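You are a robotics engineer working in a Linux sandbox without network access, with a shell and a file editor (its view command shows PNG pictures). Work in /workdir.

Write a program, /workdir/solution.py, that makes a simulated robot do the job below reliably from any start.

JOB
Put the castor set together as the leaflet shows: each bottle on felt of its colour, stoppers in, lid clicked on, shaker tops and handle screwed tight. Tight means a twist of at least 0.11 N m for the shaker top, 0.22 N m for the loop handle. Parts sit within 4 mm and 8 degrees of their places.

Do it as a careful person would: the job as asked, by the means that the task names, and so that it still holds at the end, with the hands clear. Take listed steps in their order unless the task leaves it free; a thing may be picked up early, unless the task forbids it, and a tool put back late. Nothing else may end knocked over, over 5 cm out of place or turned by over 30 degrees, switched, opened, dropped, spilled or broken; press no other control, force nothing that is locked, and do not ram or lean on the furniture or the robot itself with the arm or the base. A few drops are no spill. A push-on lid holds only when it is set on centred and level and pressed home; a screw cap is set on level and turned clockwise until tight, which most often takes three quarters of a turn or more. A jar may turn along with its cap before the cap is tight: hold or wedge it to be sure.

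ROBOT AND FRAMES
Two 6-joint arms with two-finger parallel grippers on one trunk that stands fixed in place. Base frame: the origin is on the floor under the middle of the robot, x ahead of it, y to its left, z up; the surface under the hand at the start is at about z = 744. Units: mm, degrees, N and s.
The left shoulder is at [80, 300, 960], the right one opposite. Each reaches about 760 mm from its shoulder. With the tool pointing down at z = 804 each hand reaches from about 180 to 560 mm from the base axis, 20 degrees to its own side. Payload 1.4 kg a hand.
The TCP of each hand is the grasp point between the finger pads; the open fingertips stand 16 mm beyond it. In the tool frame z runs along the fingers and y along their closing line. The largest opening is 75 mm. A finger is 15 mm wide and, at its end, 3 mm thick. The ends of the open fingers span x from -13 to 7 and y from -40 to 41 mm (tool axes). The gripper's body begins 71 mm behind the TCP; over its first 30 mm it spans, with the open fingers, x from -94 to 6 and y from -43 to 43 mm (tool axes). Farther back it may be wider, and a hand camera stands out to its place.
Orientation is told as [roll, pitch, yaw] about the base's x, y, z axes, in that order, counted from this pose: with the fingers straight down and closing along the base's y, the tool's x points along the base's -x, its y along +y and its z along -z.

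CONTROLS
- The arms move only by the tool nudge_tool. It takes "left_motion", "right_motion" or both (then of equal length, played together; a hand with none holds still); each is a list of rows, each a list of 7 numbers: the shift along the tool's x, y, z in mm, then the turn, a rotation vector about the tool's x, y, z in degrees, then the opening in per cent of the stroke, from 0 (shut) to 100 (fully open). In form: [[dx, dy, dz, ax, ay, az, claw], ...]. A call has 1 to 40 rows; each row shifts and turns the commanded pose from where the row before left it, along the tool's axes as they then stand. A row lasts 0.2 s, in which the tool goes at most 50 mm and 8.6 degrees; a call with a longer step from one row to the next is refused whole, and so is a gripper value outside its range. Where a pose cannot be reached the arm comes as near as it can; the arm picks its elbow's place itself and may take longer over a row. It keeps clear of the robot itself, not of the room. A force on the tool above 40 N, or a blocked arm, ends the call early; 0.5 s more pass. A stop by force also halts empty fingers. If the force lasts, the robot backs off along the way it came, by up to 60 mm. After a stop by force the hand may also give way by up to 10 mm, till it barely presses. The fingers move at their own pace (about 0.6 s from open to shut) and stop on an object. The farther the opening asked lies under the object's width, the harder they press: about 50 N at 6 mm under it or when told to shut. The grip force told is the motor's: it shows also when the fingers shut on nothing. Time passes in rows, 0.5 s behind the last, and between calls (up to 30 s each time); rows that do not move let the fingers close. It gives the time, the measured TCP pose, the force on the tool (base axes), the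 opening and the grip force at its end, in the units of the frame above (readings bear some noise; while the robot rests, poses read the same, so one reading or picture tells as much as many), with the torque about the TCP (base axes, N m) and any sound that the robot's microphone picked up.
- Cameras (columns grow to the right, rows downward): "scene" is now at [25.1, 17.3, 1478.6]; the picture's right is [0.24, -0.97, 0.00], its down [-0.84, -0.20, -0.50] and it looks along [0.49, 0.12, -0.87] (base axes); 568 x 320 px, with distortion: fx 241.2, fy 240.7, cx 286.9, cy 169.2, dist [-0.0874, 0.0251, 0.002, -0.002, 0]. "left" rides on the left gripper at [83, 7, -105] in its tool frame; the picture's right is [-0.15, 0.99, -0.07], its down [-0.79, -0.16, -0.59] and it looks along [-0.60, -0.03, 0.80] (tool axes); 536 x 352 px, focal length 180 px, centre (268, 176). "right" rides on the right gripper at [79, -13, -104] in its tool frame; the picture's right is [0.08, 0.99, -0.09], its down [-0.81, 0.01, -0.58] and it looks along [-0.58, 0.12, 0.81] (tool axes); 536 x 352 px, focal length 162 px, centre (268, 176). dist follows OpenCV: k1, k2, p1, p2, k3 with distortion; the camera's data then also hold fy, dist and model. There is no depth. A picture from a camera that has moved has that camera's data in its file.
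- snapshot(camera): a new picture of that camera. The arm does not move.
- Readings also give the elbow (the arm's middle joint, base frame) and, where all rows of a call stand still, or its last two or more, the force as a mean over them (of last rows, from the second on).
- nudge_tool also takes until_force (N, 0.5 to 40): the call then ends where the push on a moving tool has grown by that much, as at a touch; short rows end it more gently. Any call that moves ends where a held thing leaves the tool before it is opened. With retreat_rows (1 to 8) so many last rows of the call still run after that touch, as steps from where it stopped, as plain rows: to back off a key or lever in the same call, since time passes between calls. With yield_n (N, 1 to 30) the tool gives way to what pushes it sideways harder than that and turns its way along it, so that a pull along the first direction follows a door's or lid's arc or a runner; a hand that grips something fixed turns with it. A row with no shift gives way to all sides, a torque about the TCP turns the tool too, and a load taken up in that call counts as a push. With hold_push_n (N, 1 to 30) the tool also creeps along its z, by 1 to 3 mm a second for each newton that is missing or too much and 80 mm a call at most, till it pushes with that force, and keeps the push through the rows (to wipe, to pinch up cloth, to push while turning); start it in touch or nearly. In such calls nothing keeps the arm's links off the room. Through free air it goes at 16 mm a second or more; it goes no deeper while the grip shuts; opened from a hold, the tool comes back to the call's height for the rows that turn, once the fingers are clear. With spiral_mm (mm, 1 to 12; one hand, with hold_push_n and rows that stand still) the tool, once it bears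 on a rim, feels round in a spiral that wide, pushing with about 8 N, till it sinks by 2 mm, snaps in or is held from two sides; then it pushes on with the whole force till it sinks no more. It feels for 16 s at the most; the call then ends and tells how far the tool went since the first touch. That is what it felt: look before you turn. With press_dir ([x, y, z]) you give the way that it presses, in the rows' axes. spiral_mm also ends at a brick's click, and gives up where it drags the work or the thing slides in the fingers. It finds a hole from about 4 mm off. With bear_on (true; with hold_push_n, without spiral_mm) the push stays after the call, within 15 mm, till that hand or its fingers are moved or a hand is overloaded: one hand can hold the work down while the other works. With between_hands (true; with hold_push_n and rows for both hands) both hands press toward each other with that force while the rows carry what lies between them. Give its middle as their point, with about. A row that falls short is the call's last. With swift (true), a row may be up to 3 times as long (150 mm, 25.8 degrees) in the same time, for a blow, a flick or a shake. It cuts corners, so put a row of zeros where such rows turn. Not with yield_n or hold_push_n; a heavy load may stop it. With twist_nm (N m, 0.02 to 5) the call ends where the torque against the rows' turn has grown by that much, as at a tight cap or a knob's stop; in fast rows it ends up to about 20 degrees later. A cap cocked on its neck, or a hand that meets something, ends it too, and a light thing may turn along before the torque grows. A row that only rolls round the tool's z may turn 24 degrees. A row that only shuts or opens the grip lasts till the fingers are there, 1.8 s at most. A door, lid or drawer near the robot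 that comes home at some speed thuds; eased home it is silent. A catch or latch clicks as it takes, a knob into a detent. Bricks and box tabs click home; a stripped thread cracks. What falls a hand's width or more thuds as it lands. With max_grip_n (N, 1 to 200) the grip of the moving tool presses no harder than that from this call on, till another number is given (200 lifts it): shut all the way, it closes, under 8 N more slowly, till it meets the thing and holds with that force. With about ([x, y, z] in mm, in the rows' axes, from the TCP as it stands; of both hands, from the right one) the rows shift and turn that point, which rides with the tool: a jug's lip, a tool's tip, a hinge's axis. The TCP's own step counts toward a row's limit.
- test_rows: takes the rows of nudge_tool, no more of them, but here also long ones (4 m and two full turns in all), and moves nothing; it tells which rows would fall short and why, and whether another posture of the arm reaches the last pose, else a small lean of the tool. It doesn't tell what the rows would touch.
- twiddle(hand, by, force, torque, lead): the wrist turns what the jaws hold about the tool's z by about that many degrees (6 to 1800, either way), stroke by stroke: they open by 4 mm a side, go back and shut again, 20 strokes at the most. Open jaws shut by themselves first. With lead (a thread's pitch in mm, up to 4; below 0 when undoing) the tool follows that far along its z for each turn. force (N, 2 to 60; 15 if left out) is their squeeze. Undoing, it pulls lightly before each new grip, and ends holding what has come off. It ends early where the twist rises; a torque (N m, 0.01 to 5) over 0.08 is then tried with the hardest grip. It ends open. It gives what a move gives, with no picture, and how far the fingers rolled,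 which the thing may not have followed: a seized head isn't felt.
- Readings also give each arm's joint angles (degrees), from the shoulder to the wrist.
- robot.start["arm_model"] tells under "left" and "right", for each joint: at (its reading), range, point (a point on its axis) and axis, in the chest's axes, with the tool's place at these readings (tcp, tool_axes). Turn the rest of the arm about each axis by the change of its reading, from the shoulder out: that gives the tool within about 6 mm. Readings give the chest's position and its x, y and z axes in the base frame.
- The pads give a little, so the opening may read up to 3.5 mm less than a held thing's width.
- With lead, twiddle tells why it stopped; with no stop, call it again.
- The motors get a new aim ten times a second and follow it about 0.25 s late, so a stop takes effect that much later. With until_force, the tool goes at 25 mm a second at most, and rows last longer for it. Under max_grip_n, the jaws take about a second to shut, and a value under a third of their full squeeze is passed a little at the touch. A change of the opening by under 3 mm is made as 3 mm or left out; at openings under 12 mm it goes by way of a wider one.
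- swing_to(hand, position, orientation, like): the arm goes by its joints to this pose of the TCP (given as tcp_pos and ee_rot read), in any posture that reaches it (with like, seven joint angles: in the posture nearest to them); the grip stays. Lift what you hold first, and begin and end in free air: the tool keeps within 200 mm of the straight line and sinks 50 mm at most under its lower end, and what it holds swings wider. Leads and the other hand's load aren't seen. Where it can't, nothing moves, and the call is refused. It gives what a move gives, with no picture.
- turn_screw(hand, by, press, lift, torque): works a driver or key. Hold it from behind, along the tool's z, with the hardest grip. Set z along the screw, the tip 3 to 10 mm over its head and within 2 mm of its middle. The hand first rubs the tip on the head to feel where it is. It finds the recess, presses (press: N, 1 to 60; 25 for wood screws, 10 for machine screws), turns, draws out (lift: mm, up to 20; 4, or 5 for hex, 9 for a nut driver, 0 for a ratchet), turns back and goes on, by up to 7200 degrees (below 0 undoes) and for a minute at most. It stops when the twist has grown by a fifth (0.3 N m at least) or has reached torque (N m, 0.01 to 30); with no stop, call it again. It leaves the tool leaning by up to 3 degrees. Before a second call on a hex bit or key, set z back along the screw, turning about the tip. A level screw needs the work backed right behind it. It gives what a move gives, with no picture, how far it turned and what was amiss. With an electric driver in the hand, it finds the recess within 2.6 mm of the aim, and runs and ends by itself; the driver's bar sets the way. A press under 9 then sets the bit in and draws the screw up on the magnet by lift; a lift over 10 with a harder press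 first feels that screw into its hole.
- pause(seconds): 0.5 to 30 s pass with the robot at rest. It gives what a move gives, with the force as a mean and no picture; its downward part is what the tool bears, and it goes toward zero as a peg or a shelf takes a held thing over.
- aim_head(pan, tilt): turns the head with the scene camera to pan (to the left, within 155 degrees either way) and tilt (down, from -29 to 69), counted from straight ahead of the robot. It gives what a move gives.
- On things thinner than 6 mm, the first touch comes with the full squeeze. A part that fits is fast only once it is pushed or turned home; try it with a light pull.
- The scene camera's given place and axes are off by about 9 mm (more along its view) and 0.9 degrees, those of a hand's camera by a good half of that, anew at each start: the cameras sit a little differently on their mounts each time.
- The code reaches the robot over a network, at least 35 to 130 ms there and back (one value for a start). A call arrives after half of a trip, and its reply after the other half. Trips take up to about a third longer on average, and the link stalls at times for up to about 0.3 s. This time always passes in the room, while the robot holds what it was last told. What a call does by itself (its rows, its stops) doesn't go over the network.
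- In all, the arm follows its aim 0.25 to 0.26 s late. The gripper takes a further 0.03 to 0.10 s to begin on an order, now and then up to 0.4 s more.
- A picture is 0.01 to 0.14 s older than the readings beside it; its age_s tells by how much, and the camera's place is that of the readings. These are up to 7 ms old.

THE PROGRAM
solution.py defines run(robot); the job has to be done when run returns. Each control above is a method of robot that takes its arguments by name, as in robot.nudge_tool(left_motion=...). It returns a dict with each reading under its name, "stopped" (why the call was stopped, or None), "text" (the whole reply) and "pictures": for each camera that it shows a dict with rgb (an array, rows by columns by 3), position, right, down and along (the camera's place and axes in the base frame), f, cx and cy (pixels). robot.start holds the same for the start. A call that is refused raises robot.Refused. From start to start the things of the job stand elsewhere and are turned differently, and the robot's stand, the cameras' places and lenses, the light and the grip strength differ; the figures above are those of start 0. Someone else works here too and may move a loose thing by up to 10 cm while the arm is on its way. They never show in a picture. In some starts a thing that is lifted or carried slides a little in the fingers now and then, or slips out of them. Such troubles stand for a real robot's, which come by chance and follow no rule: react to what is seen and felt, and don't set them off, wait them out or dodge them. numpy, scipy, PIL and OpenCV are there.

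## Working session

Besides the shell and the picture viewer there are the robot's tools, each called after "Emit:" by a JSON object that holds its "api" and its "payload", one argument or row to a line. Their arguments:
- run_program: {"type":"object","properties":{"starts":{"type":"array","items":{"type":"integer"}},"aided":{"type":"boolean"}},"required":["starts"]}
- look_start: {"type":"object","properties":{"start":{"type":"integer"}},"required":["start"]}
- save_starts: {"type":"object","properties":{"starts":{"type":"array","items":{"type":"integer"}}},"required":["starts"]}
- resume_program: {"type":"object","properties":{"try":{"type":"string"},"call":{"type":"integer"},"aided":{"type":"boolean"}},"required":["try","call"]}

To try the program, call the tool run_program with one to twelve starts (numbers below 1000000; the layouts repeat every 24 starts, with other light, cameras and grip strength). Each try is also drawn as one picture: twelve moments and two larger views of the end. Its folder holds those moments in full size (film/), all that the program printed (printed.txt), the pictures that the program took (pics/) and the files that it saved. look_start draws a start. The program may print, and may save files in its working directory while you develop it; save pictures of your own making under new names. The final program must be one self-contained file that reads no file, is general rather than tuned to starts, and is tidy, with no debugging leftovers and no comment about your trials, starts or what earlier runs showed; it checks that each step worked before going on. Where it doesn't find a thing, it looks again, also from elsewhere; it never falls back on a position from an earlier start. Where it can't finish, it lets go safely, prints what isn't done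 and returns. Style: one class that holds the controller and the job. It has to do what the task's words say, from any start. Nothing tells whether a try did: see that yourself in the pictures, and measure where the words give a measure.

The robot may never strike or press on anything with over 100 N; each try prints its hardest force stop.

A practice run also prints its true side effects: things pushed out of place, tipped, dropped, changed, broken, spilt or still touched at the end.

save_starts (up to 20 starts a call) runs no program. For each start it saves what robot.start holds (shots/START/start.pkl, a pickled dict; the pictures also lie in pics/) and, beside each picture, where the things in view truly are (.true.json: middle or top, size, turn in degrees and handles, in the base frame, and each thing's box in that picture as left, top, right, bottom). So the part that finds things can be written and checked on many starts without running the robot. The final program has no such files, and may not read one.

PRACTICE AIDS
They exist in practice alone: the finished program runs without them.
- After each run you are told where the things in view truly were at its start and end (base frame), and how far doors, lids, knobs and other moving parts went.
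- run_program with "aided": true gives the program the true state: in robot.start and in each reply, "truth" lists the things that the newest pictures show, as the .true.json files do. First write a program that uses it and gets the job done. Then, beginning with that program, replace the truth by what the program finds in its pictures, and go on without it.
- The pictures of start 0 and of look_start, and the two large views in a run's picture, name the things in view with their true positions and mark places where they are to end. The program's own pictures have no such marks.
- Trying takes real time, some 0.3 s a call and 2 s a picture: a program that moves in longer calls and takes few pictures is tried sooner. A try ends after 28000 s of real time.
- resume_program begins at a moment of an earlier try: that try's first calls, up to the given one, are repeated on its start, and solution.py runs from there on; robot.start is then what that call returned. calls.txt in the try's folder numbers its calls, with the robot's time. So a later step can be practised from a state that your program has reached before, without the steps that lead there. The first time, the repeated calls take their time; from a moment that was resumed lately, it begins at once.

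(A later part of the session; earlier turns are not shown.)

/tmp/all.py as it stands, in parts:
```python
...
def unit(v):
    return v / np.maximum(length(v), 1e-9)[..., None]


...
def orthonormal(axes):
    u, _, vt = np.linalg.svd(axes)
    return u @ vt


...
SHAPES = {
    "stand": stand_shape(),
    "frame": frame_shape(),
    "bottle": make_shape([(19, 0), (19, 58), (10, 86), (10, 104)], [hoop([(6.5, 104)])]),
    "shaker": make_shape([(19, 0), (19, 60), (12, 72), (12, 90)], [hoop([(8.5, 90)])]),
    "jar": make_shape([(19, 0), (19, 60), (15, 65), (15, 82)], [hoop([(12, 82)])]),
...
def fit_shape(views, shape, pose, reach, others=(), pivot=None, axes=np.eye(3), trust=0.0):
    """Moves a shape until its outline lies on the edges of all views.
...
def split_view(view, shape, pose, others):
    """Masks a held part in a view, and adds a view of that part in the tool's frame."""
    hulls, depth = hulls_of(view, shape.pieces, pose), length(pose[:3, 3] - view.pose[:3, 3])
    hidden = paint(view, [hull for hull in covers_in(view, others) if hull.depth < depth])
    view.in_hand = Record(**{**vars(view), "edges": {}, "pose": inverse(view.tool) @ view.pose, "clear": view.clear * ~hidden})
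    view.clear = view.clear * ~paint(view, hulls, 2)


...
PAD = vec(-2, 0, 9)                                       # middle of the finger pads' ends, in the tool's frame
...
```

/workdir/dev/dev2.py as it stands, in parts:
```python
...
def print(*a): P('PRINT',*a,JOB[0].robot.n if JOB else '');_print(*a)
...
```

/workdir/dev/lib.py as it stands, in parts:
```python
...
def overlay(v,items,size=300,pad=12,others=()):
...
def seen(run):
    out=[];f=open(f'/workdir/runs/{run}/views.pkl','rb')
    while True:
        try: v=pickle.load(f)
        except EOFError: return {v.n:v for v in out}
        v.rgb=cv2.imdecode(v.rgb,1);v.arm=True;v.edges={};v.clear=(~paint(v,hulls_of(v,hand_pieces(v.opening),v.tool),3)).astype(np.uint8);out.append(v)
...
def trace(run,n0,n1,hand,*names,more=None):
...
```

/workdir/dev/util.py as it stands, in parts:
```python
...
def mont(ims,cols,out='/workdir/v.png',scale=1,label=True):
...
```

Emit:
{"api": "run_program", "payload": {
  "starts": [1,2,3,5,8,15,16,19,20,21,22,23],
  "aided": true
}}

```text
start 1: the program ran to its end; ended at 2212 s after 1055 calls; force stops 0; side effects: none; picture: runs/036_start1/film.png
truly, at the start (base frame, mm): castor stand middle [584.0, -10.0, 790.0], turned -17.0 degrees; bottle frame middle [514.0, -273.0, 761.0], turned -74.0 degrees; red vinegar bottle middle [729.0, 247.0, 801.0], turned 9.0 degrees; yellow oil bottle middle [324.0, 214.0, 801.0], turned 44.0 degrees; green pepper shaker middle [322.0, 326.0, 794.0], turned -20.0 degrees; white salt shaker middle [561.0, 222.0, 794.0], turned 68.0 degrees; blue mustard jar middle [512.0, 325.0, 790.0], turned -105.0 degrees; glass stopper middle [371.0, -184.0, 769.0], turned 2.0 degrees; glass stopper middle [560.0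, -387.0, 769.0], turned 85.0 degrees; shaker top middle [432.0, 283.0, 758.0], turned -23.0 degrees; shaker top middle [363.0, -73.0, 758.0], turned -168.0 degrees; mustard lid middle [663.0, 224.0, 764.0], turned 117.0 degrees; loop handle middle [738.0, -215.0, 757.0], turned 11.0 degrees
truly, at the end (base frame, mm): castor stand middle [583.0, -10.0, 790.0], turned -17.0 degrees; bottle frame middle [578.0, -10.0, 810.0], turned -89.0 degrees; red vinegar bottle middle [565.0, 46.0, 818.0], turned -1.0 degrees; yellow oil bottle middle [631.0, 25.0, 818.0], turned 80.0 degrees; green pepper shaker middle [631.0, -44.0, 811.0], turned -122.0 degrees; white salt shaker middle [524.0, -10.0, 811.0], turned 0.0 degrees; blue mustard jar middle [565.0, -66.0, 807.0], turned -157.0 degrees; glass stopper middle [566.0, 46.0, 881.0], turned 36.0 degrees; glass stopper middle [631.0, 25.0, 881.0], turned 123.0 degrees; shaker top middle [524.0, -10.0, 861.0], turned 51.0 degrees; shaker top middle [631.0, -44.0, 861.0], turned -86.0 degrees; mustard lid middle [565.0, -66.0, 857.0], turned 94.0 degrees; loop handle middle [738.0, -215.0, 757.0], turned 11.0 degrees
Trying again: the hand does not get to the top 2.
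Trying again: no grip brings the handle to its place.
Trying again: no grip brings the handle to its place.
Trying again: no grip brings the handle to its place.
Trying again: no grip brings the handle to its place.
Trying again: no grip brings the handle to its place.
Trying again: no grip brings the handle to its place.
Trying again: no grip brings the handle to its place.
Trying again: no grip brings the handle to its place.
Trying again: no grip brings the handle to its place.
Not done: handle.

start 2: the program ran to its end; ended at 2284 s after 1141 calls; force stops 0; side effects: none; picture: runs/036_start2/film.png
truly, at the start (base frame, mm): castor stand middle [446.0, 106.0, 790.0], turned -90.0 degrees; bottle frame middle [347.0, -108.0, 763.0], turned 115.0 degrees; red vinegar bottle middle [653.0, 85.0, 801.0], turned -26.0 degrees; yellow oil bottle middle [623.0, 448.0, 801.0], turned 76.0 degrees; green pepper shaker middle [281.0, 149.0, 794.0], turned 9.0 degrees; white salt shaker middle [409.0, 297.0, 794.0], turned -140.0 degrees; blue mustard jar middle [460.0, 403.0, 790.0], turned -79.0 degrees; glass stopper middle [518.0, 271.0, 771.0], turned -130.0 degrees; glass stopper middle [617.0, 44.0, 771.0], turned -177.0 degrees; shaker top middle [675.0, 386.0, 761.0], turned -149.0 degrees; shaker top middle [532.0, 548.0, 761.0], turned -159.0 degrees; mustard lid middle [446.0, 518.0, 766.0], turned -106.0 degrees; loop handle middle [565.0, -262.0, 763.0], turned 46.0 degrees; stopper holder middle [488.0, -135.0, 763.0], turned -83.0 degrees
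truly, at the end (base frame, mm): castor stand middle [446.0, 107.0, 790.0], turned -90.0 degrees; bottle frame middle [449.0, 110.0, 808.0], turned 126.0 degrees; red vinegar bottle middle [489.0, 139.0, 816.0], turned -34.0 degrees; yellow oil bottle middle [489.0, 75.0, 816.0], turned 39.0 degrees; green pepper shaker middle [429.0, 56.0, 809.0], turned 139.0 degrees; white salt shaker middle [430.0, 159.0, 809.0], turned 5.0 degrees; blue mustard jar middle [391.0, 107.0, 805.0], turned -131.0 degrees; glass stopper middle [489.0, 76.0, 874.0], turned -166.0 degrees; glass stopper middle [489.0, 139.0, 874.0], turned -139.0 degrees; shaker top middle [430.0, 159.0, 855.0], turned 78.0 degrees; shaker top middle [429.0, 56.0, 855.0], turned 8.0 degrees; mustard lid middle [391.0, 107.0, 852.0], turned -172.0 degrees; loop handle middle [446.0, 107.0, 890.0], turned -145.0 degrees
The castor set is assembled.

start 3: the program ran to its end; ended at 2483 s after 1199 calls; force stops 0; side effects: none; picture: runs/036_start3/film.png
truly, at the start (base frame, mm): castor stand middle [509.0, 167.0, 781.0], turned -101.0 degrees; bottle frame middle [390.0, -85.0, 752.0], turned 139.0 degrees; red vinegar bottle middle [379.0, 275.0, 793.0], turned -110.0 degrees; yellow oil bottle middle [637.0, 454.0, 793.0], turned -109.0 degrees; green pepper shaker middle [394.0, 355.0, 785.0], turned -13.0 degrees; white salt shaker middle [424.0, 423.0, 785.0], turned 150.0 degrees; blue mustard jar middle [445.0, 306.0, 781.0], turned 27.0 degrees; glass stopper middle [330.0, 96.0, 760.0], turned 165.0 degrees; glass stopper middle [278.0, 63.0, 760.0], turned 62.0 degrees; shaker top middle [543.0, 341.0, 749.0], turned -11.0 degrees; shaker top middle [657.0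, 260.0, 749.0], turned 102.0 degrees; mustard lid middle [559.0, 590.0, 754.0], turned -172.0 degrees; loop handle middle [617.0, -33.0, 750.0], turned -156.0 degrees; stopper holder middle [554.0, -85.0, 752.0], turned -99.0 degrees
truly, at the end (base frame, mm): castor stand middle [509.0, 167.0, 781.0], turned -101.0 degrees; bottle frame middle [507.0, 172.0, 801.0], turned -173.0 degrees; red vinegar bottle middle [562.0, 193.0, 810.0], turned -127.0 degrees; yellow oil bottle middle [549.0, 124.0, 810.0], turned -141.0 degrees; green pepper shaker middle [480.0, 116.0, 802.0], turned -104.0 degrees; white salt shaker middle [501.0, 225.0, 802.0], turned 64.0 degrees; blue mustard jar middle [450.0, 178.0, 798.0], turned 12.0 degrees; glass stopper middle [562.0, 193.0, 873.0], turned -167.0 degrees; glass stopper middle [549.0, 125.0, 873.0], turned 119.0 degrees; shaker top middle [501.0, 225.0, 853.0], turned 55.0 degrees; shaker top middle [480.0, 116.0, 853.0], turned 163.0 degrees; mustard lid middle [450.0, 178.0, 849.0], turned 142.0 degrees; loop handle middle [509.0, 167.0, 891.0], turned 123.0 degrees
The castor set is assembled.

start 5: the program ran to its end; ended at 2904 s after 1419 calls; force stops 0; side effects: none; picture: runs/036_start5/film.png
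truly, at the start (base frame, mm): castor stand middle [573.0, 48.0, 776.0], turned 173.0 degrees; bottle frame middle [339.0, -133.0, 747.0], turned -111.0 degrees; red vinegar bottle middle [414.0, 320.0, 787.0], turned 109.0 degrees; yellow oil bottle middle [574.0, 240.0, 787.0], turned 180.0 degrees; green pepper shaker middle [580.0, 483.0, 780.0], turned 161.0 degrees; white salt shaker middle [349.0, 150.0, 780.0], turned 17.0 degrees; blue mustard jar middle [511.0, 263.0, 775.0], turned 85.0 degrees; glass stopper middle [568.0, -330.0, 755.0], turned -48.0 degrees; glass stopper middle [461.0, -178.0, 755.0], turned -169.0 degrees; shaker top middle [391.0, 34.0, 744.0], turned 15.0 degrees; shaker top middle [377.0, 417.0, 744.0], turned 27.0 degrees; mustard lid middle [331.0, 205.0, 749.0], turned 68.0 degrees; loop handle middle [601.0, -190.0, 745.0], turned -34.0 degrees; stopper holder middle [528.0, -219.0, 747.0], turned -98.0 degrees
truly, at the end (base frame, mm): castor stand middle [574.0, 48.0, 776.0], turned 173.0 degrees; bottle frame middle [569.0, 44.0, 796.0], turned -43.0 degrees; red vinegar bottle middle [602.0, -2.0, 804.0], turned 83.0 degrees; yellow oil bottle middle [534.0, 6.0, 804.0], turned 156.0 degrees; green pepper shaker middle [520.0, 74.0, 797.0], turned 54.0 degrees; white salt shaker middle [631.0, 60.0, 797.0], turned -21.0 degrees; blue mustard jar middle [580.0, 106.0, 792.0], turned 51.0 degrees; glass stopper middle [602.0, -2.0, 867.0], turned -25.0 degrees; glass stopper middle [534.0, 6.0, 867.0], turned -150.0 degrees; shaker top middle [631.0, 60.0, 846.0], turned -54.0 degrees; shaker top middle [520.0, 74.0, 846.0], turned -113.0 degrees; mustard lid middle [580.0, 106.0, 843.0], turned 103.0 degrees; loop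 handle middle [574.0, 48.0, 884.0], turned 98.0 degrees
The castor set is assembled.

start 8: the program ran to its end; ended at 2911 s after 1383 calls; force stops 0; side effects: none; picture: runs/036_start8/film.png
truly, at the start (base frame, mm): castor stand middle [481.0, -38.0, 778.0], turned 165.0 degrees; bottle frame middle [320.0, -292.0, 751.0], turned -149.0 degrees; red vinegar bottle middle [469.0, 152.0, 788.0], turned -104.0 degrees; yellow oil bottle middle [495.0, 406.0, 788.0], turned 158.0 degrees; green pepper shaker middle [352.0, 397.0, 781.0], turned -178.0 degrees; white salt shaker middle [652.0, 43.0, 781.0], turned -109.0 degrees; blue mustard jar middle [393.0, 132.0, 778.0], turned -77.0 degrees; glass stopper middle [457.0, -318.0, 759.0], turned -4.0 degrees; glass stopper middle [651.0, -95.0, 759.0], turned -52.0 degrees; shaker top middle [412.0, 393.0, 749.0], turned 142.0 degrees; shaker top middle [523.0, 97.0, 749.0], turned -30.0 degrees; mustard lid middle [300.0, 25.0, 754.0], turned -101.0 degrees; loop handle middle [463.0, -437.0, 748.0], turned -120.0 degrees; stopper holder middle [585.0, -301.0, 751.0], turned -47.0 degrees
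truly, at the end (base frame, mm): castor stand middle [482.0, -37.0, 778.0], turned 165.0 degrees; bottle frame middle [478.0, -40.0, 796.0], turned -51.0 degrees; red vinegar bottle middle [500.0, -88.0, 804.0], turned -124.0 degrees; yellow oil bottle middle [439.0, -70.0, 804.0], turned 93.0 degrees; green pepper shaker middle [436.0, -9.0, 797.0], turned 37.0 degrees; white salt shaker middle [535.0, -34.0, 797.0], turned -173.0 degrees; blue mustard jar middle [496.0, 15.0, 793.0], turned -83.0 degrees; glass stopper middle [439.0, -70.0, 861.0], turned 24.0 degrees; glass stopper middle [500.0, -87.0, 861.0], turned -50.0 degrees; shaker top middle [436.0, -9.0, 843.0], turned -145.0 degrees; shaker top middle [535.0, -34.0, 843.0], turned 109.0 degrees; mustard lid middle [496.0, 15.0, 839.0], turned -72.0 degrees; loop handle middle [482.0, -37.0, 877.0], turned 56.0 degrees
Trying again: the handle is not where it was.
The castor set is assembled.

start 15: the program ran to its end; ended at 2522 s after 1250 calls; force stops 0; side effects: none; picture: runs/036_start15/film.png
truly, at the start (base frame, mm): castor stand middle [533.0, 67.0, 771.0], turned -132.0 degrees; bottle frame middle [254.0, -164.0, 746.0], turned 8.0 degrees; red vinegar bottle middle [622.0, 363.0, 781.0], turned -143.0 degrees; yellow oil bottle middle [565.0, 318.0, 781.0], turned -124.0 degrees; green pepper shaker middle [791.0, 286.0, 775.0], turned 47.0 degrees; white salt shaker middle [322.0, -1.0, 775.0], turned -117.0 degrees; blue mustard jar middle [444.0, 242.0, 771.0], turned 51.0 degrees; glass stopper middle [331.0, 130.0, 753.0], turned 61.0 degrees; glass stopper middle [463.0, -263.0, 753.0], turned -66.0 degrees; shaker top middle [390.0, 124.0, 744.0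], turned -139.0 degrees; shaker top middle [378.0, 176.0, 744.0], turned -164.0 degrees; mustard lid middle [708.0, 176.0, 748.0], turned -14.0 degrees; loop handle middle [385.0, -304.0, 753.0], turned -30.0 degrees; stopper holder middle [432.0, -231.0, 746.0], turned -134.0 degrees
truly, at the end (base frame, mm): castor stand middle [534.0, 67.0, 771.0], turned -132.0 degrees; bottle frame middle [538.0, 67.0, 788.0], turned 84.0 degrees; red vinegar bottle middle [583.0, 63.0, 796.0], turned -176.0 degrees; yellow oil bottle middle [544.0, 18.0, 796.0], turned -156.0 degrees; green pepper shaker middle [489.0, 42.0, 789.0], turned -23.0 degrees; white salt shaker middle [553.0, 113.0, 789.0], turned -167.0 degrees; blue mustard jar middle [496.0, 101.0, 786.0], turned 51.0 degrees; glass stopper middle [584.0, 63.0, 850.0], turned 75.0 degrees; glass stopper middle [545.0, 18.0, 850.0], turned 8.0 degrees; shaker top middle [553.0, 113.0, 833.0], turned -75.0 degrees; shaker top middle [489.0, 42.0, 833.0], turned -105.0 degrees; mustard lid middle [496.0, 101.0, 830.0], turned -30.0 degrees; loop handle middle [534.0, 67.0, 866.0], turned -165.0 degrees
The castor set is assembled.

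start 16: the program ran to its end; ended at 2608 s after 1318 calls; force stops 0; side effects: castor handle is still touched; castor handle was turned back after it was tightened; picture: runs/036_start16/film.png
truly, at the start (base frame, mm): castor stand middle [424.0, 189.0, 776.0], turned -119.0 degrees; bottle frame middle [425.0, -224.0, 746.0], turned -60.0 degrees; red vinegar bottle middle [381.0, 344.0, 787.0], turned -170.0 degrees; yellow oil bottle middle [252.0, 417.0, 787.0], turned 18.0 degrees; green pepper shaker middle [598.0, 348.0, 780.0], turned 19.0 degrees; white salt shaker middle [413.0, 448.0, 780.0], turned 97.0 degrees; blue mustard jar middle [258.0, 326.0, 775.0], turned -66.0 degrees; glass stopper middle [564.0, -153.0, 768.0], turned 54.0 degrees; glass stopper middle [602.0, 193.0, 755.0], turned 43.0 degrees; shaker top middle [345.0, 505.0, 744.0], turned 72.0 degrees; shaker top middle [415.0, 549.0, 744.0], turned 84.0 degrees; mustard lid middle [592.0, 285.0, 749.0], turned 7.0 degrees; loop handle middle [677.0, -42.0, 742.0], turned -105.0 degrees; stopper holder middle [578.0, -89.0, 746.0], turned -79.0 degrees
truly, at the end (base frame, mm): castor stand middle [233.0, 421.0, 963.0], turned -95.0 degrees; bottle frame middle [232.0, 417.0, 984.0], turned -23.0 degrees; red vinegar bottle middle [285.0, 452.0, 986.0], turned 179.0 degrees; yellow oil bottle middle [279.0, 383.0, 990.0], turned -9.0 degrees; green pepper shaker middle [211.0, 368.0, 989.0], turned -21.0 degrees; white salt shaker middle [221.0, 479.0, 983.0], turned 47.0 degrees; blue mustard jar middle [174.0, 428.0, 985.0], turned -79.0 degrees; glass stopper middle [290.0, 456.0, 1050.0], turned 104.0 degrees; glass stopper middle [284.0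, 387.0, 1054.0], turned 78.0 degrees; shaker top middle [225.0, 482.0, 1033.0], turned -94.0 degrees; shaker top middle [215.0, 371.0, 1039.0], turned -113.0 degrees; mustard lid middle [179.0, 430.0, 1036.0], turned 25.0 degrees; loop handle middle [242.0, 426.0, 1073.0], turned -145.0 degrees
Trying again: the handle has slipped out of the fingers.
Trying again: no grip brings the handle to its place.
Trying again: the hand does not get to the handle.
Trying again: the handle is not where it was.
Trying again: the handle has shifted in the fingers.
Trying again: there is no free place for the handle.
Trying again: there is no free place for the handle.
Trying again: there is no free place for the handle.
Not done: handle.

start 19: the program ran to its end; ended at 3838 s after 1801 calls; force stops 1, the hardest at 40 N; side effects: castor vinegar on the floor; castor handle is still touched; picture: runs/036_start19/film.png
truly, at the start (base frame, mm): castor stand middle [476.0, 50.0, 788.0], turned -97.0 degrees; bottle frame middle [371.0, -216.0, 761.0], turned -62.0 degrees; red vinegar bottle middle [545.0, 176.0, 799.0], turned 176.0 degrees; yellow oil bottle middle [598.0, 12.0, 799.0], turned 3.0 degrees; green pepper shaker middle [268.0, 250.0, 792.0], turned -81.0 degrees; white salt shaker middle [611.0, 103.0, 792.0], turned 161.0 degrees; blue mustard jar middle [337.0, 364.0, 788.0], turned 3.0 degrees; glass stopper middle [525.0, -190.0, 781.0], turned -21.0 degrees; glass stopper middle [486.0, -258.0, 769.0], turned -138.0 degrees; shaker top middle [331.0, -72.0, 759.0], turned -85.0 degrees; shaker top middle [280.0, 179.0, 759.0], turned 91.0 degrees; mustard lid middle [330.0, 109.0, 763.0], turned -170.0 degrees; loop handle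 middle [658.0, -135.0, 757.0], turned -63.0 degrees; stopper holder middle [557.0, -213.0, 761.0], turned -78.0 degrees
truly, at the end (base frame, mm): castor stand middle [475.0, 50.0, 788.0], turned -97.0 degrees; bottle frame middle [473.0, 45.0, 807.0], turned -25.0 degrees; yellow oil bottle middle [516.0, 13.0, 815.0], turned 8.0 degrees; green pepper shaker middle [451.0, 1.0, 808.0], turned -116.0 degrees; white salt shaker middle [466.0, 105.0, 808.0], turned 95.0 degrees; blue mustard jar middle [420.0, 57.0, 804.0], turned -49.0 degrees; glass stopper middle [525.0, -190.0, 781.0], turned -21.0 degrees; glass stopper middle [516.0, 14.0, 874.0], turned -98.0 degrees; shaker top middle [466.0, 105.0, 854.0], turned 74.0 degrees; shaker top middle [451.0, 1.0, 854.0], turned -120.0 degrees; mustard lid middle [420.0, 57.0, 851.0], turned -176.0 degrees; loop handle middle [473.0, 51.0, 899.0], turned 50.0 degrees; stopper holder middle [557.0, -213.0, 761.0], turned -78.0 degrees; leaflet middle [797.0, 23.0, 880.0], turned -79.0 degrees
Trying again: the red bottle does not go into its seat.
Trying again: the red bottle is not where it was.
Trying again: the red bottle cannot be found.
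Trying again: the red bottle cannot be found.
Trying again: the red bottle cannot be found.
Trying again: the red bottle cannot be found.
Trying again: the red bottle cannot be found.
Trying again: the red bottle cannot be found.
Trying again: the red bottle cannot be found.
Trying again: the fingers missed the handle.

start 20: the program ran to its end; ended at 3683 s after 1573 calls; force stops 0; side effects: none; picture: runs/036_start20/film.png
truly, at the start (base frame, mm): castor stand middle [484.0, -133.0, 778.0], turned -99.0 degrees; bottle frame middle [684.0, -325.0, 750.0], turned -91.0 degrees; red vinegar bottle middle [557.0, 293.0, 788.0], turned -18.0 degrees; yellow oil bottle middle [713.0, 96.0, 788.0], turned 136.0 degrees; green pepper shaker middle [525.0, 78.0, 781.0], turned 102.0 degrees; white salt shaker middle [688.0, 204.0, 781.0], turned 18.0 degrees; blue mustard jar middle [485.0, 193.0, 777.0], turned 161.0 degrees; glass stopper middle [702.0, -120.0, 758.0], turned -137.0 degrees; glass stopper middle [531.0, -455.0, 758.0], turned -128.0 degrees; shaker top middle [464.0, 273.0, 748.0], turned 55.0 degrees; shaker top middle [733.0, 305.0, 748.0], turned 144.0 degrees; mustard lid middle [440.0, 43.0, 753.0], turned -44.0 degrees; loop handle middle [389.0, -354.0, 751.0], turned -126.0 degrees; stopper holder middle [456.0, -347.0, 750.0], turned 56.0 degrees; leaflet middle [460.0, 785.0, 869.0], turned 173.0 degrees
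truly, at the end (base frame, mm): castor stand middle [484.0, -133.0, 777.0], turned -99.0 degrees; bottle frame middle [478.0, -133.0, 796.0], turned -99.0 degrees; red vinegar bottle middle [532.0, -108.0, 804.0], turned -62.0 degrees; yellow oil bottle middle [522.0, -171.0, 804.0], turned 116.0 degrees; green pepper shaker middle [458.0, -181.0, 797.0], turned -67.0 degrees; white salt shaker middle [475.0, -81.0, 797.0], turned -146.0 degrees; blue mustard jar middle [429.0, -125.0, 793.0], turned 128.0 degrees; glass stopper middle [531.0, -108.0, 862.0], turned -137.0 degrees; glass stopper middle [521.0, -171.0, 862.0], turned -99.0 degrees; shaker top middle [475.0, -81.0, 843.0], turned -68.0 degrees; shaker top middle [458.0, -181.0, 843.0], turned 46.0 degrees; mustard lid middle [429.0, -125.0, 840.0], turned -62.0 degrees; loop handle middle [484.0, -133.0, 882.0], turned -84.0 degrees
Trying again: the fingers missed the top 2.
Trying again: the fingers missed the handle.
Trying again: the handle cannot be found.
Trying again: the handle cannot be found.
Trying again: the handle cannot be found.
Trying again: the handle cannot be found.
Trying again: the handle cannot be found.
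Trying again: the handle cannot be found.
Trying again: the handle cannot be found.
Not done: handle.

start 21: the program ran to its end; ended at 2326 s after 1151 calls; force stops 0; side effects: none; picture: runs/036_start21/film.png
truly, at the start (base frame, mm): castor stand middle [449.0, -150.0, 776.0], turned -108.0 degrees; bottle frame middle [236.0, -446.0, 746.0], turned -51.0 degrees; red vinegar bottle middle [412.0, 101.0, 787.0], turned 154.0 degrees; yellow oil bottle middle [441.0, 168.0, 787.0], turned 125.0 degrees; green pepper shaker middle [500.0, 82.0, 780.0], turned 6.0 degrees; white salt shaker middle [615.0, -195.0, 780.0], turned 59.0 degrees; blue mustard jar middle [506.0, -31.0, 775.0], turned 16.0 degrees; glass stopper middle [443.0, -471.0, 768.0], turned 134.0 degrees; glass stopper middle [536.0, -453.0, 755.0], turned 153.0 degrees; shaker top middle [395.0, 6.0, 744.0], turned 18.0 degrees; shaker top middle [316.0, -64.0, 744.0], turned 31.0 degrees; mustard lid middle [598.0, 102.0, 749.0], turned 164.0 degrees; loop handle middle [334.0, -285.0, 742.0], turned 9.0 degrees; stopper holder middle [451.0, -380.0, 746.0], turned -88.0 degrees
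truly, at the end (base frame, mm): castor stand middle [449.0, -150.0, 776.0], turned -108.0 degrees; bottle frame middle [448.0, -144.0, 796.0], turned 180.0 degrees; red vinegar bottle middle [504.0, -132.0, 804.0], turned 130.0 degrees; yellow oil bottle middle [482.0, -198.0, 804.0], turned 86.0 degrees; green pepper shaker middle [413.0, -197.0, 797.0], turned -64.0 degrees; white salt shaker middle [448.0, -92.0, 797.0], turned 33.0 degrees; blue mustard jar middle [391.0, -133.0, 793.0], turned 8.0 degrees; glass stopper middle [504.0, -132.0, 868.0], turned 173.0 degrees; glass stopper middle [482.0, -198.0, 868.0], turned -169.0 degrees; shaker top middle [448.0, -92.0, 847.0], turned 36.0 degrees; shaker top middle [413.0, -197.0, 847.0], turned 33.0 degrees; mustard lid middle [391.0, -133.0, 844.0], turned 125.0 degrees; loop handle middle [449.0, -150.0, 886.0], turned 134.0 degrees
Trying again: the lid is not where it was.
The castor set is assembled.

start 22: the program ran to its end; ended at 2504 s after 1303 calls; force stops 0; side effects: none; picture: runs/036_start22/film.png
truly, at the start (base frame, mm): castor stand middle [484.0, 196.0, 782.0], turned -8.0 degrees; bottle frame middle [427.0, -120.0, 752.0], turned 54.0 degrees; red vinegar bottle middle [335.0, 288.0, 793.0], turned -141.0 degrees; yellow oil bottle middle [312.0, 195.0, 793.0], turned -21.0 degrees; green pepper shaker middle [415.0, 471.0, 785.0], turned -63.0 degrees; white salt shaker middle [523.0, 519.0, 785.0], turned -104.0 degrees; blue mustard jar middle [489.0, 428.0, 781.0], turned 173.0 degrees; glass stopper middle [638.0, -43.0, 761.0], turned 86.0 degrees; glass stopper middle [541.0, -14.0, 774.0], turned -15.0 degrees; shaker top middle [304.0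, 85.0, 750.0], turned 68.0 degrees; shaker top middle [325.0, 412.0, 750.0], turned 111.0 degrees; mustard lid middle [340.0, 22.0, 755.0], turned 121.0 degrees; loop handle middle [608.0, 34.0, 753.0], turned 170.0 degrees; stopper holder middle [603.0, -85.0, 752.0], turned -60.0 degrees
truly, at the end (base frame, mm): castor stand middle [484.0, 196.0, 782.0], turned -8.0 degrees; bottle frame middle [488.0, 194.0, 801.0], turned 64.0 degrees; red vinegar bottle middle [456.0, 248.0, 810.0], turned -156.0 degrees; yellow oil bottle middle [525.0, 238.0, 810.0], turned 4.0 degrees; green pepper shaker middle [536.0, 171.0, 802.0], turned -158.0 degrees; white salt shaker middle [425.0, 186.0, 802.0], turned 175.0 degrees; blue mustard jar middle [475.0, 139.0, 798.0], turned 128.0 degrees; glass stopper middle [524.0, 238.0, 873.0], turned 110.0 degrees; glass stopper middle [456.0, 248.0, 873.0], turned 12.0 degrees; shaker top middle [536.0, 171.0, 852.0], turned 153.0 degrees; shaker top middle [425.0, 186.0, 852.0], turned 126.0 degrees; mustard lid middle [475.0, 139.0, 849.0], turned 149.0 degrees; loop handle middle [484.0, 196.0, 890.0], turned 34.0 degrees
The castor set is assembled.

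start 23: the program ran to its end; ended at 2165 s after 1088 calls; force stops 0; side effects: none; picture: runs/036_start23/film.png
truly, at the start (base frame, mm): castor stand middle [374.0, 155.0, 790.0], turned 26.0 degrees; bottle frame middle [372.0, -142.0, 760.0], turned -91.0 degrees; red vinegar bottle middle [555.0, 344.0, 801.0], turned -61.0 degrees; yellow oil bottle middle [259.0, 521.0, 801.0], turned -52.0 degrees; green pepper shaker middle [374.0, 443.0, 794.0], turned 58.0 degrees; white salt shaker middle [298.0, 337.0, 794.0], turned -32.0 degrees; blue mustard jar middle [406.0, 322.0, 789.0], turned 17.0 degrees; glass stopper middle [599.0, -172.0, 769.0], turned 0.0 degrees; glass stopper middle [563.0, 113.0, 769.0], turned -125.0 degrees; shaker top middle [454.0, 463.0, 758.0], turned 138.0 degrees; shaker top middle [254.0, 393.0, 758.0], turned 31.0 degrees; mustard lid middle [354.0, 545.0, 763.0], turned -94.0 degrees; loop handle middle [398.0, -266.0, 757.0], turned 27.0 degrees; stopper holder middle [513.0, -127.0, 760.0], turned -86.0 degrees
truly, at the end (base frame, mm): castor stand middle [374.0, 155.0, 790.0], turned 26.0 degrees; bottle frame middle [369.0, 152.0, 810.0], turned -47.0 degrees; red vinegar bottle middle [321.0, 183.0, 818.0], turned -88.0 degrees; yellow oil bottle middle [384.0, 214.0, 818.0], turned -109.0 degrees; green pepper shaker middle [432.0, 162.0, 811.0], turned -52.0 degrees; white salt shaker middle [331.0, 115.0, 811.0], turned -140.0 degrees; blue mustard jar middle [399.0, 102.0, 807.0], turned -9.0 degrees; glass stopper middle [321.0, 184.0, 882.0], turned 46.0 degrees; glass stopper middle [384.0, 214.0, 882.0], turned -95.0 degrees; shaker top middle [331.0, 115.0, 861.0],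 turned 34.0 degrees; shaker top middle [432.0, 162.0, 861.0], turned -104.0 degrees; mustard lid middle [399.0, 102.0, 858.0], turned -166.0 degrees; loop handle middle [374.0, 155.0, 900.0], turned 13.0 degrees
Trying again: the handle is not where it was.
The castor set is assembled.
```

```bash
cd /workdir; sed -n '/# HANDLE/,$p' runs/036_start16/log.txt | cut -c1-150 | head -60; echo ------; sed -n '/# HANDLE/,$p' runs/036_start20/log.txt | cut -c1-150 | head -30
```

```text
# HANDLE c807 t 1621
STAGE handle [ 435.  -428.9] right 42 41 55.3 cost 13.9 14.3
  fit 814 handle 3 [-0.2  0.  -0.1 -0.  -0.1 -0.1] 45 e-t [1.3 2.  2. ] t92 y-105
MOVED [  3.5 -11.4   2.1] [6. 0. 3.] 820 50.6 e-t [ 7.6 -2.9  8.3] t78 y-103
!! 821 stopped in row 5 (right hand): the held thing left the tool; the commanded pose is now the measured one
PRINT Trying again: the handle has slipped out of the fingers. 823
# HANDLE c823 t 1672
FOUND handle e-t [ 6.2  5.9 -4. ] t91 y-109 833
PRINT Trying again: no grip brings the handle to its place. 833
# HANDLE c833 t 1684
FOUND handle e-t [0.9 1.6 1.9] t91 y-109 843
STAGE handle [ 435.  -428.9] right 40 45 55.3 cost 40.6 14.6
  fit 849 handle 3 [-0.2 -0.  -0.2  0.   0.1 -0. ] 41 e-t [2.3 2.9 0.6] t91 y-109
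PRINT Trying again: the hand does not get to the handle. 856
# HANDLE c859 t 1758
FOUND handle e-t [1.4 1.6 1.7] t91 y-109 869
STAGE handle [ 435.  -428.9] right 38 45 55.3 cost 39.6 14.5
  fit 875 handle 3 [ 0.   0.   0.1 -0.   0.  -0. ] 41 e-t [2.7 1.7 1.1] t91 y-109
MOVED [7.7 3.7 9.6] [-7. -0.  6.] 881 53.9 e-t [3.5 4.1 5.3] t81 y-108
  press 889 [0.3 0.3 0. ] -0,-1,3.6:2 -1,-1,2.3:3 -1,-1,2.1:4 53.9
LOST 895 handle 2 [-0.   0.  -0.1  0.  -0.1  0.2] 50 e-t [2.7 0.2 1.5] t91 y178
PRINT Trying again: the handle is not where it was. 895
# HANDLE c895 t 1836
FOUND handle e-t [ 1.8 -0.4  3.5] t91 y178 905
 plan right -22 70 23.8 cost 5.2 6.5
  fit 911 handle 3 [-0.1  0.1 -0.   0.  -0.  -0.2] 53 e-t [ 0.9 -0.3  2.3] t91 y178
MOVED [-0.1  0.8  0. ] [-15.  -0.  -6.] 917 21.6 e-t [ 0.6 -0.3  2.3] t91 y178
MOVED [-0.5 -0.1  0.3] [ 3. -0.  1.] 923 21.6 e-t [-1.7  0.4  0. ] t1 y121
  fit 923 frame 3 [ 1.3  8.   1.9  0.   0.  -4.9] 28 e-t [3.9 3.9 3.8] t0 y-47
  press 930 [ 0.5  0.  -0.4] -1,0,1.2:4 -1,1,1.1:5 21.6
  press 943 [ 0.2  0.1 -1. ] -0,1,3.5:4 -0,1,3.7:6 21.6
  press 951 [-0.1 -0.3  0.6] 1,2,3.2:4 1,3,3.7:4 21.6
  press 962 [-0.3  0.3  0.2] 0,2,2.2:3 0,3,2.5:4 21.6
  press 971 [ 0.3 -0.2  0.5] 1,3,2.2:2 0,3,2.4:4 21.6
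  press 980 [ 0.3  0.4 -0.7] 0,1,3.6:4 0,1,3.6:4 21.6
  press 990 [-0.  -0.2 -0.6] 1,2,3.5:3 1,2,3.7:5 21.6
  press 998 [-0.2  0.7  0.1] 1,1,3.3:4 1,2,3.6:5 21.6
MOVED [-0.2  0.4  0.2] [ 3. -0.  2.] 1006 21.6 e-t [-0.9  0.7 -0.2] t1 y121
  fit 1006 frame 3 [ 2.9  4.7  0.8  0.   0.  -1.4] 32 e-t [6.2 4.6 3.7] t0 y-47
  press 1013 [-0.1 -0.   0.2] -0,0,0.7:3 -1,0,0.7:5 21.6
  press 1022 [-0.2  0.3 -0.2] 1,3,2.4:3 1,3,2.6:4 21.6
  press 1030 [-0.6  0.1  0.6] 1,2,3.4:3 1,2,3.8:5 21.6
  press 1039 [-0.3  0.1  0.5] 1,2,3.3:3 0,2,3.5:4 21.6
  press 1047 [ 0.4 -0.2 -0.7] -1,1,0.1:3 -1,1,0.0:4 -2,1,0.3:5 21.6
  thread 53 e-t [0.8 1.  0.4] t0 y70
  fit 1057 handle 2 [-0.1  1.9 -3.2  0.   0.  -3.9] 40 e-t [-0.4  1.1  1.2] t0 y70
  stroke 1080 l 10 180 o6 6 10 9 9 13 6 10 12 12 7 13 8 8 5 10 9 rel 12 e-t [-0.3 -0.7  0.5] t0 y-107
  stroke 1105 l 10 180 o6 8 10 8 11 12 12 7 11 11 8 9 9 9 9 9 8 rel -167 e-t [-0.3 -0.7  0.8] t0 y74
  stroke 1130 l 10 180 o6 11 8 8 9 10 10 9 10 10 14 10 8 10 11 7 11 rel 13 e-t [-0.3 -0.7  1.1] t0 y-106
  stroke 1156 l 10 188 o6 6 6 8 11 11 13 9 12 7 12 11 12 5 7 8 7 8 rel -173 e-t [-0.3 -0.7  0.4] t0 y68
  stroke 1182 l 10 172 o6 9 7 8 13 9 14 11 8 11 12 6 10 10 8 5 10 rel 15 e-t [-0.3 -0.7  0.7] t0 y-104
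  stroke 1208 l 10 188 o6 12 8 11 10 8 9 10 10 9 10 9 8 9 6 9 8 5 rel -172 e-t [-0.3 -0.7  1. ] t0 y69
  stroke 1233 l 10 172 o6 9 8 10 10 8 15 8 10 14 12 12 11 9 10 7 11 rel 16 e-t [-0.3 -0.7  0.9] t0 y-103
  stroke 1259 l 10 188 o6 9 7 10 6 11 9 10 10 10 15 11 10 10 11 5 9 20 rel -169 e-t [-0.3 -0.7  1.9] t0 y72
  stroke 1269 l 10 180 o6 56 rel -177 e-t [-0.3 -0.7  2.6] t0 y64
  => [ 0.   0.  -6.8] e-t [-0.3 -0.7  2.6] t0 y64
  fit 1283 handle 5 [-3.4 -5.7 -2.8  0.   0.   4.1] 27 e-t [ 0.8  1.  -0.2] t0 y64
  fit 1283 lid 5 [ 0.9 -0.9 -3.7] 44 e-t [-0.2  0.4  0.7] t0 y1
  fit 1283 top 1 5 [-1.4  0.2  0.6] 48 e-t [-0.1  1.4  1.5] t0 y-118
  fit 1283 top 2 5 [-1.9 -0.3  0.9] 35 e-t [-0.  -0.6  1.2] t0 y-137
------
# HANDLE c939 t 1818
STAGE handle [482.6 142.6] right 39 32 21.6 cost 6.0 6.3
  fit 945 handle 3 [ 0.  -0.   0.  -0.  -0.  -0.2] 50 e-t [-0.1 -0.9  3. ] t100 y-126
MOVED [-0.  -0.2  0.1] [0. 0. 0.] 953 19.7 e-t [-0.4 -0.9  3.9] t99 y-126
  press 959 [ 0.3 -0.1  0.4] -1,0,-0.3:3 -1,0,-0.4:4 -2,0,-0.3:5 19.7
  fit 965 handle 2 [ 0.1  0.   0.   0.   0.1 -0.1] 52 e-t [-0.6 -0.2  3.1] t92 y-44
# HANDLE c965 t 1898
 plan left -32 60 21.6 cost 7.1 5.5
  fit 973 handle 3 [-0.  -0.1  0.1  0.  -0.  -0.3] 53 e-t [ 1.2 -0.5  2.2] t92 y-44
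MOVED [-1.6  1.3 -1. ] [-11.  -0.  -6.] 979 19.7 e-t [ 1.4 -1.1  2.8] t92 y-44
MOVED [-0.2 -0.   0.1] [-3. -0. -2.] 985 19.7 e-t [-0.8  1.1  1.5] t1 y36
  fit 985 frame 3 [ 0.7  0.7  0.2  0.   0.  -0.6] 33 e-t [ 5.3 -1.   3.1] t0 y-99
  press 996 [ 0.1  0.1 -0.2] 0,-1,2.7:4 0,-2,2.7:6 19.7
  press 1003 [-0.4 -0.2 -0.1] -0,1,-1.3:6 -0,1,-1.1:8 19.7
  thread 56 e-t [0.6 0.1 1.7] t0 y-21
  fit 1013 handle 2 [ 1.3 -0.4 -2.5  0.   0.  -0.7] 35 e-t [ 0.2 -1.7  1. ] t0 y-21
PRINT Trying again: the fingers missed the handle. 1021
# HANDLE c1024 t 2034
PRINT Trying again: the handle cannot be found. 1103
# HANDLE c1103 t 2253
PRINT Trying again: the handle cannot be found. 1181
# HANDLE c1181 t 2499
PRINT Trying again: the handle cannot be found. 1259
# HANDLE c1259 t 2737
PRINT Trying again: the handle cannot be found. 1338
# HANDLE c1338 t 2977
PRINT Trying again: the handle cannot be found. 1416
# HANDLE c1416 t 3198
PRINT Trying again: the handle cannot be found. 1494
# HANDLE c1494 t 3420
```

```bash
cd /workdir; sed -n '1,/cannot be found/p' runs/036_start19/log.txt | cut -c1-140 | head -70
```

```text
#  sv t 214
stock 99.8 750.4 []
# FRAME c115 t 214
 plan right 20 20 23.9 cost 3.5 3.8
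  fit 122 frame 3 [ 0.5  0.   1.1  0.   0.  -0.1] 53 e-t [3.6 2.3 4.1] t0 y-62
  held 128 22.1 e-t [4.1 2.4 4.4] t0 y-62
  held 135 22.1 e-t [1.7 4.2 5. ] t3 y-26
  fit 135 stand 3 [-0.3 -0.5  0.8  0.   0.  -0.1] 56 e-t [-1.2 -0.8  5.1] t0 y-97
  press 147 [-0.8 -1.1 -1.5] 2,2,37.7:-1 2,3,37.7:3 22.1
  press 167 [-0.3 -0.5 -2. ] -2,1,6.4:-1 -2,1,5.8:-1 -2,1,0.6:4 -2,1,0.5:3 22.1
  fit 174 frame 2 [-0.1  0.4 -0.1  0.   0.  -1.4] 41 e-t [1.6 4.6 3.6] t0 y-27
  => [-0.1  0.4 -0.1] e-t [1.6 4.6 3.6] t0 y-27
# YELLOW BOTTLE c174 t 355
 plan left 35 35 20.0 cost 4.3 3.9
  fit 181 yellow bottle 3 [ 0.1  0.3 -0.2] 50 e-t [0.5 0.2 2.6] t0 y3
  held 187 20.0 e-t [ 0.1 -1.4  2.9] t1 y3
  held 194 19.8 e-t [-0.2 -1.3  2.5] t1 y6
  fit 194 frame 3 [-0.1 -0.3 -0.   0.   0.   0.1] 39 e-t [1.6 4.3 3.6] t0 y-27
  press 213 [-0.1  0.3 -1.1] -0,0,3.3:1 0,1,2.5:2 0,1,-1.4:0 -0,1,-1.6:2 0,1,-1.5:5 19.8
  fit 220 yellow bottle 2 [ 0.2  1.1 -2.1] 38 e-t [-0.3 -1.2  2.3] t0 y7
  => [ 0.2  1.1 -2.1] e-t [-0.3 -1.2  2.3] t0 y7
# RED BOTTLE c220 t 450
 plan left 20 20 20.0 cost 3.4 3.7
  fit 226 red bottle 3 [ 0.5 -0.  -0.1] 41 e-t [1.  0.7 2.9] t0 y176
  held 233 19.6 e-t [-0.2 -0.5  4.7] t0 y178
  held 239 19.6 e-t [ 3.4 -2.6  5. ] t5 y164
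  fit 239 frame 3 [ 0.  -0.2 -0.7  0.   0.   0.6] 37 e-t [1.6 4.3 2.9] t0 y-26
  press 248 [-0.3  0.3 -0.5] 3,-2,36.9:-1 3,-2,37.0:1 19.6
  press 269 [ 2.5 -0.1  3.1] 2,-1,5.4:-2 2,-1,5.5:5 2,-2,5.3:7 19.6
  press 283 [-3.9  0.9 -1.8] 4,-1,6.7:4 4,-2,6.7:8 19.6
  press 295 [-1.8 -1.8 -2.5] 3,1,5.4:9 3,0,5.6:11 19.6
  press 309 [-2.3  0.7  1.7] 2,-1,7.0:3 3,-1,7.1:4 19.6
  press 323 [  3.3 -10.1   2. ] -2,7,6.5:6 -2,7,6.6:8 19.6
  press 337 [ 0.5 -3.4 -0.3] 0,2,6.3:4 -0,2,6.5:7 19.6
MOVED [ 1.4 -0.6  2.9] [ 0. -0. -0.] 345 19.6 e-t [ 3.2 -3.3  1. ] t8 y164
  fit 345 frame 3 [ 0.1 -1.  -0.6  0.   0.   8. ] 33 e-t [1.8 3.4 2.6] t0 y-16
  press 357 [14.6  7.4  1.4] 19.4
  press 370 [ 1.9 -0.7  1.2] 2,-1,35.4:-0 2,-1,35.1:2 19.4
  press 383 [-1.9  1.1 -1.8] 1,-1,35.8:-3 -1,0,35.6:0 19.4
  press 396 [-1.5  0.9 -4. ] -2,1,37.0:-3 -3,2,36.9:-1 19.4
  press 409 [ 0.6  0.3 -0.2] 2,-1,35.2:2 1,-1,35.3:1 19.4
  press 419 [-0.2  0.5 -1. ] 3,-2,35.3:-0 3,-2,35.5:1 19.4
  press 434 [-0.9  1.8  0.8] 1,-2,35.7:-0 -1,-1,36.7:-1 19.4
  press 444 [0.3 0.2 0.3] 2,-1,35.4:2 2,-1,35.7:2 19.4
  press 457 [ 0.6 -0.   2.6] 3,-1,35.6:1 2,-1,36.5:0 19.4
  press 472 [-0.7  1.7 -4.5] 1,-2,36.8:-1 1,-2,36.7:1 19.4
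  press 484 [-0.3  0.1  0.8] 2,-2,36.5:-1 1,-2,36.2:-1 19.4
  press 497 [ 0.1  0.1 -0.3] 1,-1,35.0:1 1,-1,35.2:3 19.4
  press 510 [-1.8  0.9 -0.2] 1,-4,34.7:-2 1,-4,34.9:0 19.4
  press 525 [ 1.9 -1.   2.9] 2,-1,36.9:-3 -2,1,36.9:-2 19.4
  press 538 [-0.3  0.3 -3.1] 1,-0,35.2:-1 1,-1,35.3:-0 19.4
  press 551 [2.1 2.9 5.2] 1,-2,36.5:1 1,-2,36.4:2 19.4
  press 565 [-0.5  3.7 -0.3] 1,-4,36.5:1 1,-4,36.5:0 19.4
  press 580 [2.  0.9 2.1] 1,-1,36.6:-2 -1,-0,36.7:-2 19.4
  press 594 [-1.9  2.3 -3. ] 1,-3,36.0:-0 1,-3,36.1:-0 19.4
PRINT Trying again: the red bottle does not go into its seat. 596
# RED BOTTLE c596 t 1030
  press 604 [-1.9  2.3 -3. ] -2,-1,-0.6:2 -2,-2,-3.1:2 -2,-2,-3.1:4 -2,-2,-3.1:6 19.4
!! 607 heard: thud
 plan left 20 20 20.0 cost 3.5 3.5
TRUTH off red vinegar bottle 114 [218. 743.  59.] 0 call 609
LOST 613 red bottle 3 [-4.5  6.2 -0.1] 4 e-t [  14.3 -105.8  743.2] t0 y-57
PRINT Trying again: the red bottle is not where it was. 613
# RED BOTTLE c613 t 1067
PRINT Trying again: the red bottle cannot be found. 690
```

```bash
cd /workdir/dev; export OPENBLAS_NUM_THREADS=1; grep -n 'def mont' -A6 util.py; cat > c7.py <<'E'
from lib import *
run='036_start19';V=seen(run);ims=[]
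trace(run,232,240,'left','red')
for ns in([233],[235,237,239],[341,343,345]):
    vs=[V[n] for n in ns if n in V]
    for v in vs: split_view(v,SHAPES['bottle'],v.tool@v.grip,[])
    grip=vs[0].grip;axis=unit(grip[:3,2]);axes=orthonormal(np.c_[np.cross([0,1,0],axis),[0,1,0],axis])
    for r in([1.2,.8,1.2],[1,.8,14,1,0,0],[4,1.5,14,1,14,0],[2,1,5,6,14,0]):
        f=fit_shape([v.in_hand for v in vs],SHAPES['bottle'],grip,r,(),PAD,axes,.02);print(ns,f.step.round(1),round(f.score,2),f.count)
    ims+=[overlay(v,[(SHAPES['bottle'],v.tool@grip),(SHAPES['bottle'],v.tool@f.pose)],330) for v in vs]
mont(ims[:4]+ims[5:],3)
E
python3 c7.py
```

```text
6:def mont(ims,cols,out='/workdir/v.png',scale=1,label=True):
7-    h=max(i.shape[0] for i in ims);w=max(i.shape[1] for i in ims)
8-    o=[]
9-    for k,i in enumerate(ims):
10-        c=np.zeros((h,w,3),np.uint8);c[:i.shape[0],:i.shape[1]]=i if i.ndim==3 else i[...,None]
11-        if scale!=1:c=cv2.resize(c,None,fx=scale,fy=scale,interpolation=cv2.INTER_CUBIC if scale>1 else cv2.INTER_AREA)
12-        if label: cv2.putText(c,str(k if label is True else label[k]),(3,14),0,0.5,(255,255,0),1)
232 glide 546.0 175.6 870.1 F 1 0 -4 o20 | 546 176 821 t0 
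234 travel 492.8 174.8 931.1 F 5 -0 -1 o20 | 501 154 888 t30 
236 travel 377.6 9.7 975.4 F -0 5 -2 o20 | 396 18 931 t25 
238 travel 521.8 75.1 919.4 F -2 1 1 o20 | 518 78 870 t5 
240 glide 525.7 73.2 909.3 F 8 -4 1 o20 | 523 76 860 t4 
[233] [-0.3 -0.1 -1.2  0.   0.   0.   0. ] 0.42 176
[233] [ 0.8 -0.3 -2.5 -0.4  0.   0.   0. ] 0.49 177
[233] [ 3.8 -0.8 -4.5 -0.5 -2.2  0.   0. ] 0.56 173
[233] [ 1.7 -0.1 -3.1 -1.1 -3.   0.   0. ] 0.52 173
[235, 237, 239] [-0.9 -0.1 -1.1  0.   0.   0.   0. ] 0.45 525
[235, 237, 239] [-0.  -0.3 -2.1 -0.1  0.   0.   0. ] 0.45 528
[235, 237, 239] [ 2.6 -0.6 -3.9 -0.2  2.   0.   0. ] 0.5 531
[235, 237, 239] [ 0.2 -0.3 -2.5  0.8  4.   0.   0. ] 0.48 549
[341, 343, 345] [-1.1 -0.1 -0.9  0.   0.   0.   0. ] 0.44 528
[341, 343, 345] [-0.4 -0.2 -3.2 -0.2  0.   0.   0. ] 0.46 537
[341, 343, 345] [ 2.1 -0.3 -3.4  0.5  5.6  0.   0. ] 0.53 543
[341, 343, 345] [ 0.6 -0.2 -2.5  0.6  4.9  0.   0. ] 0.52 552
```

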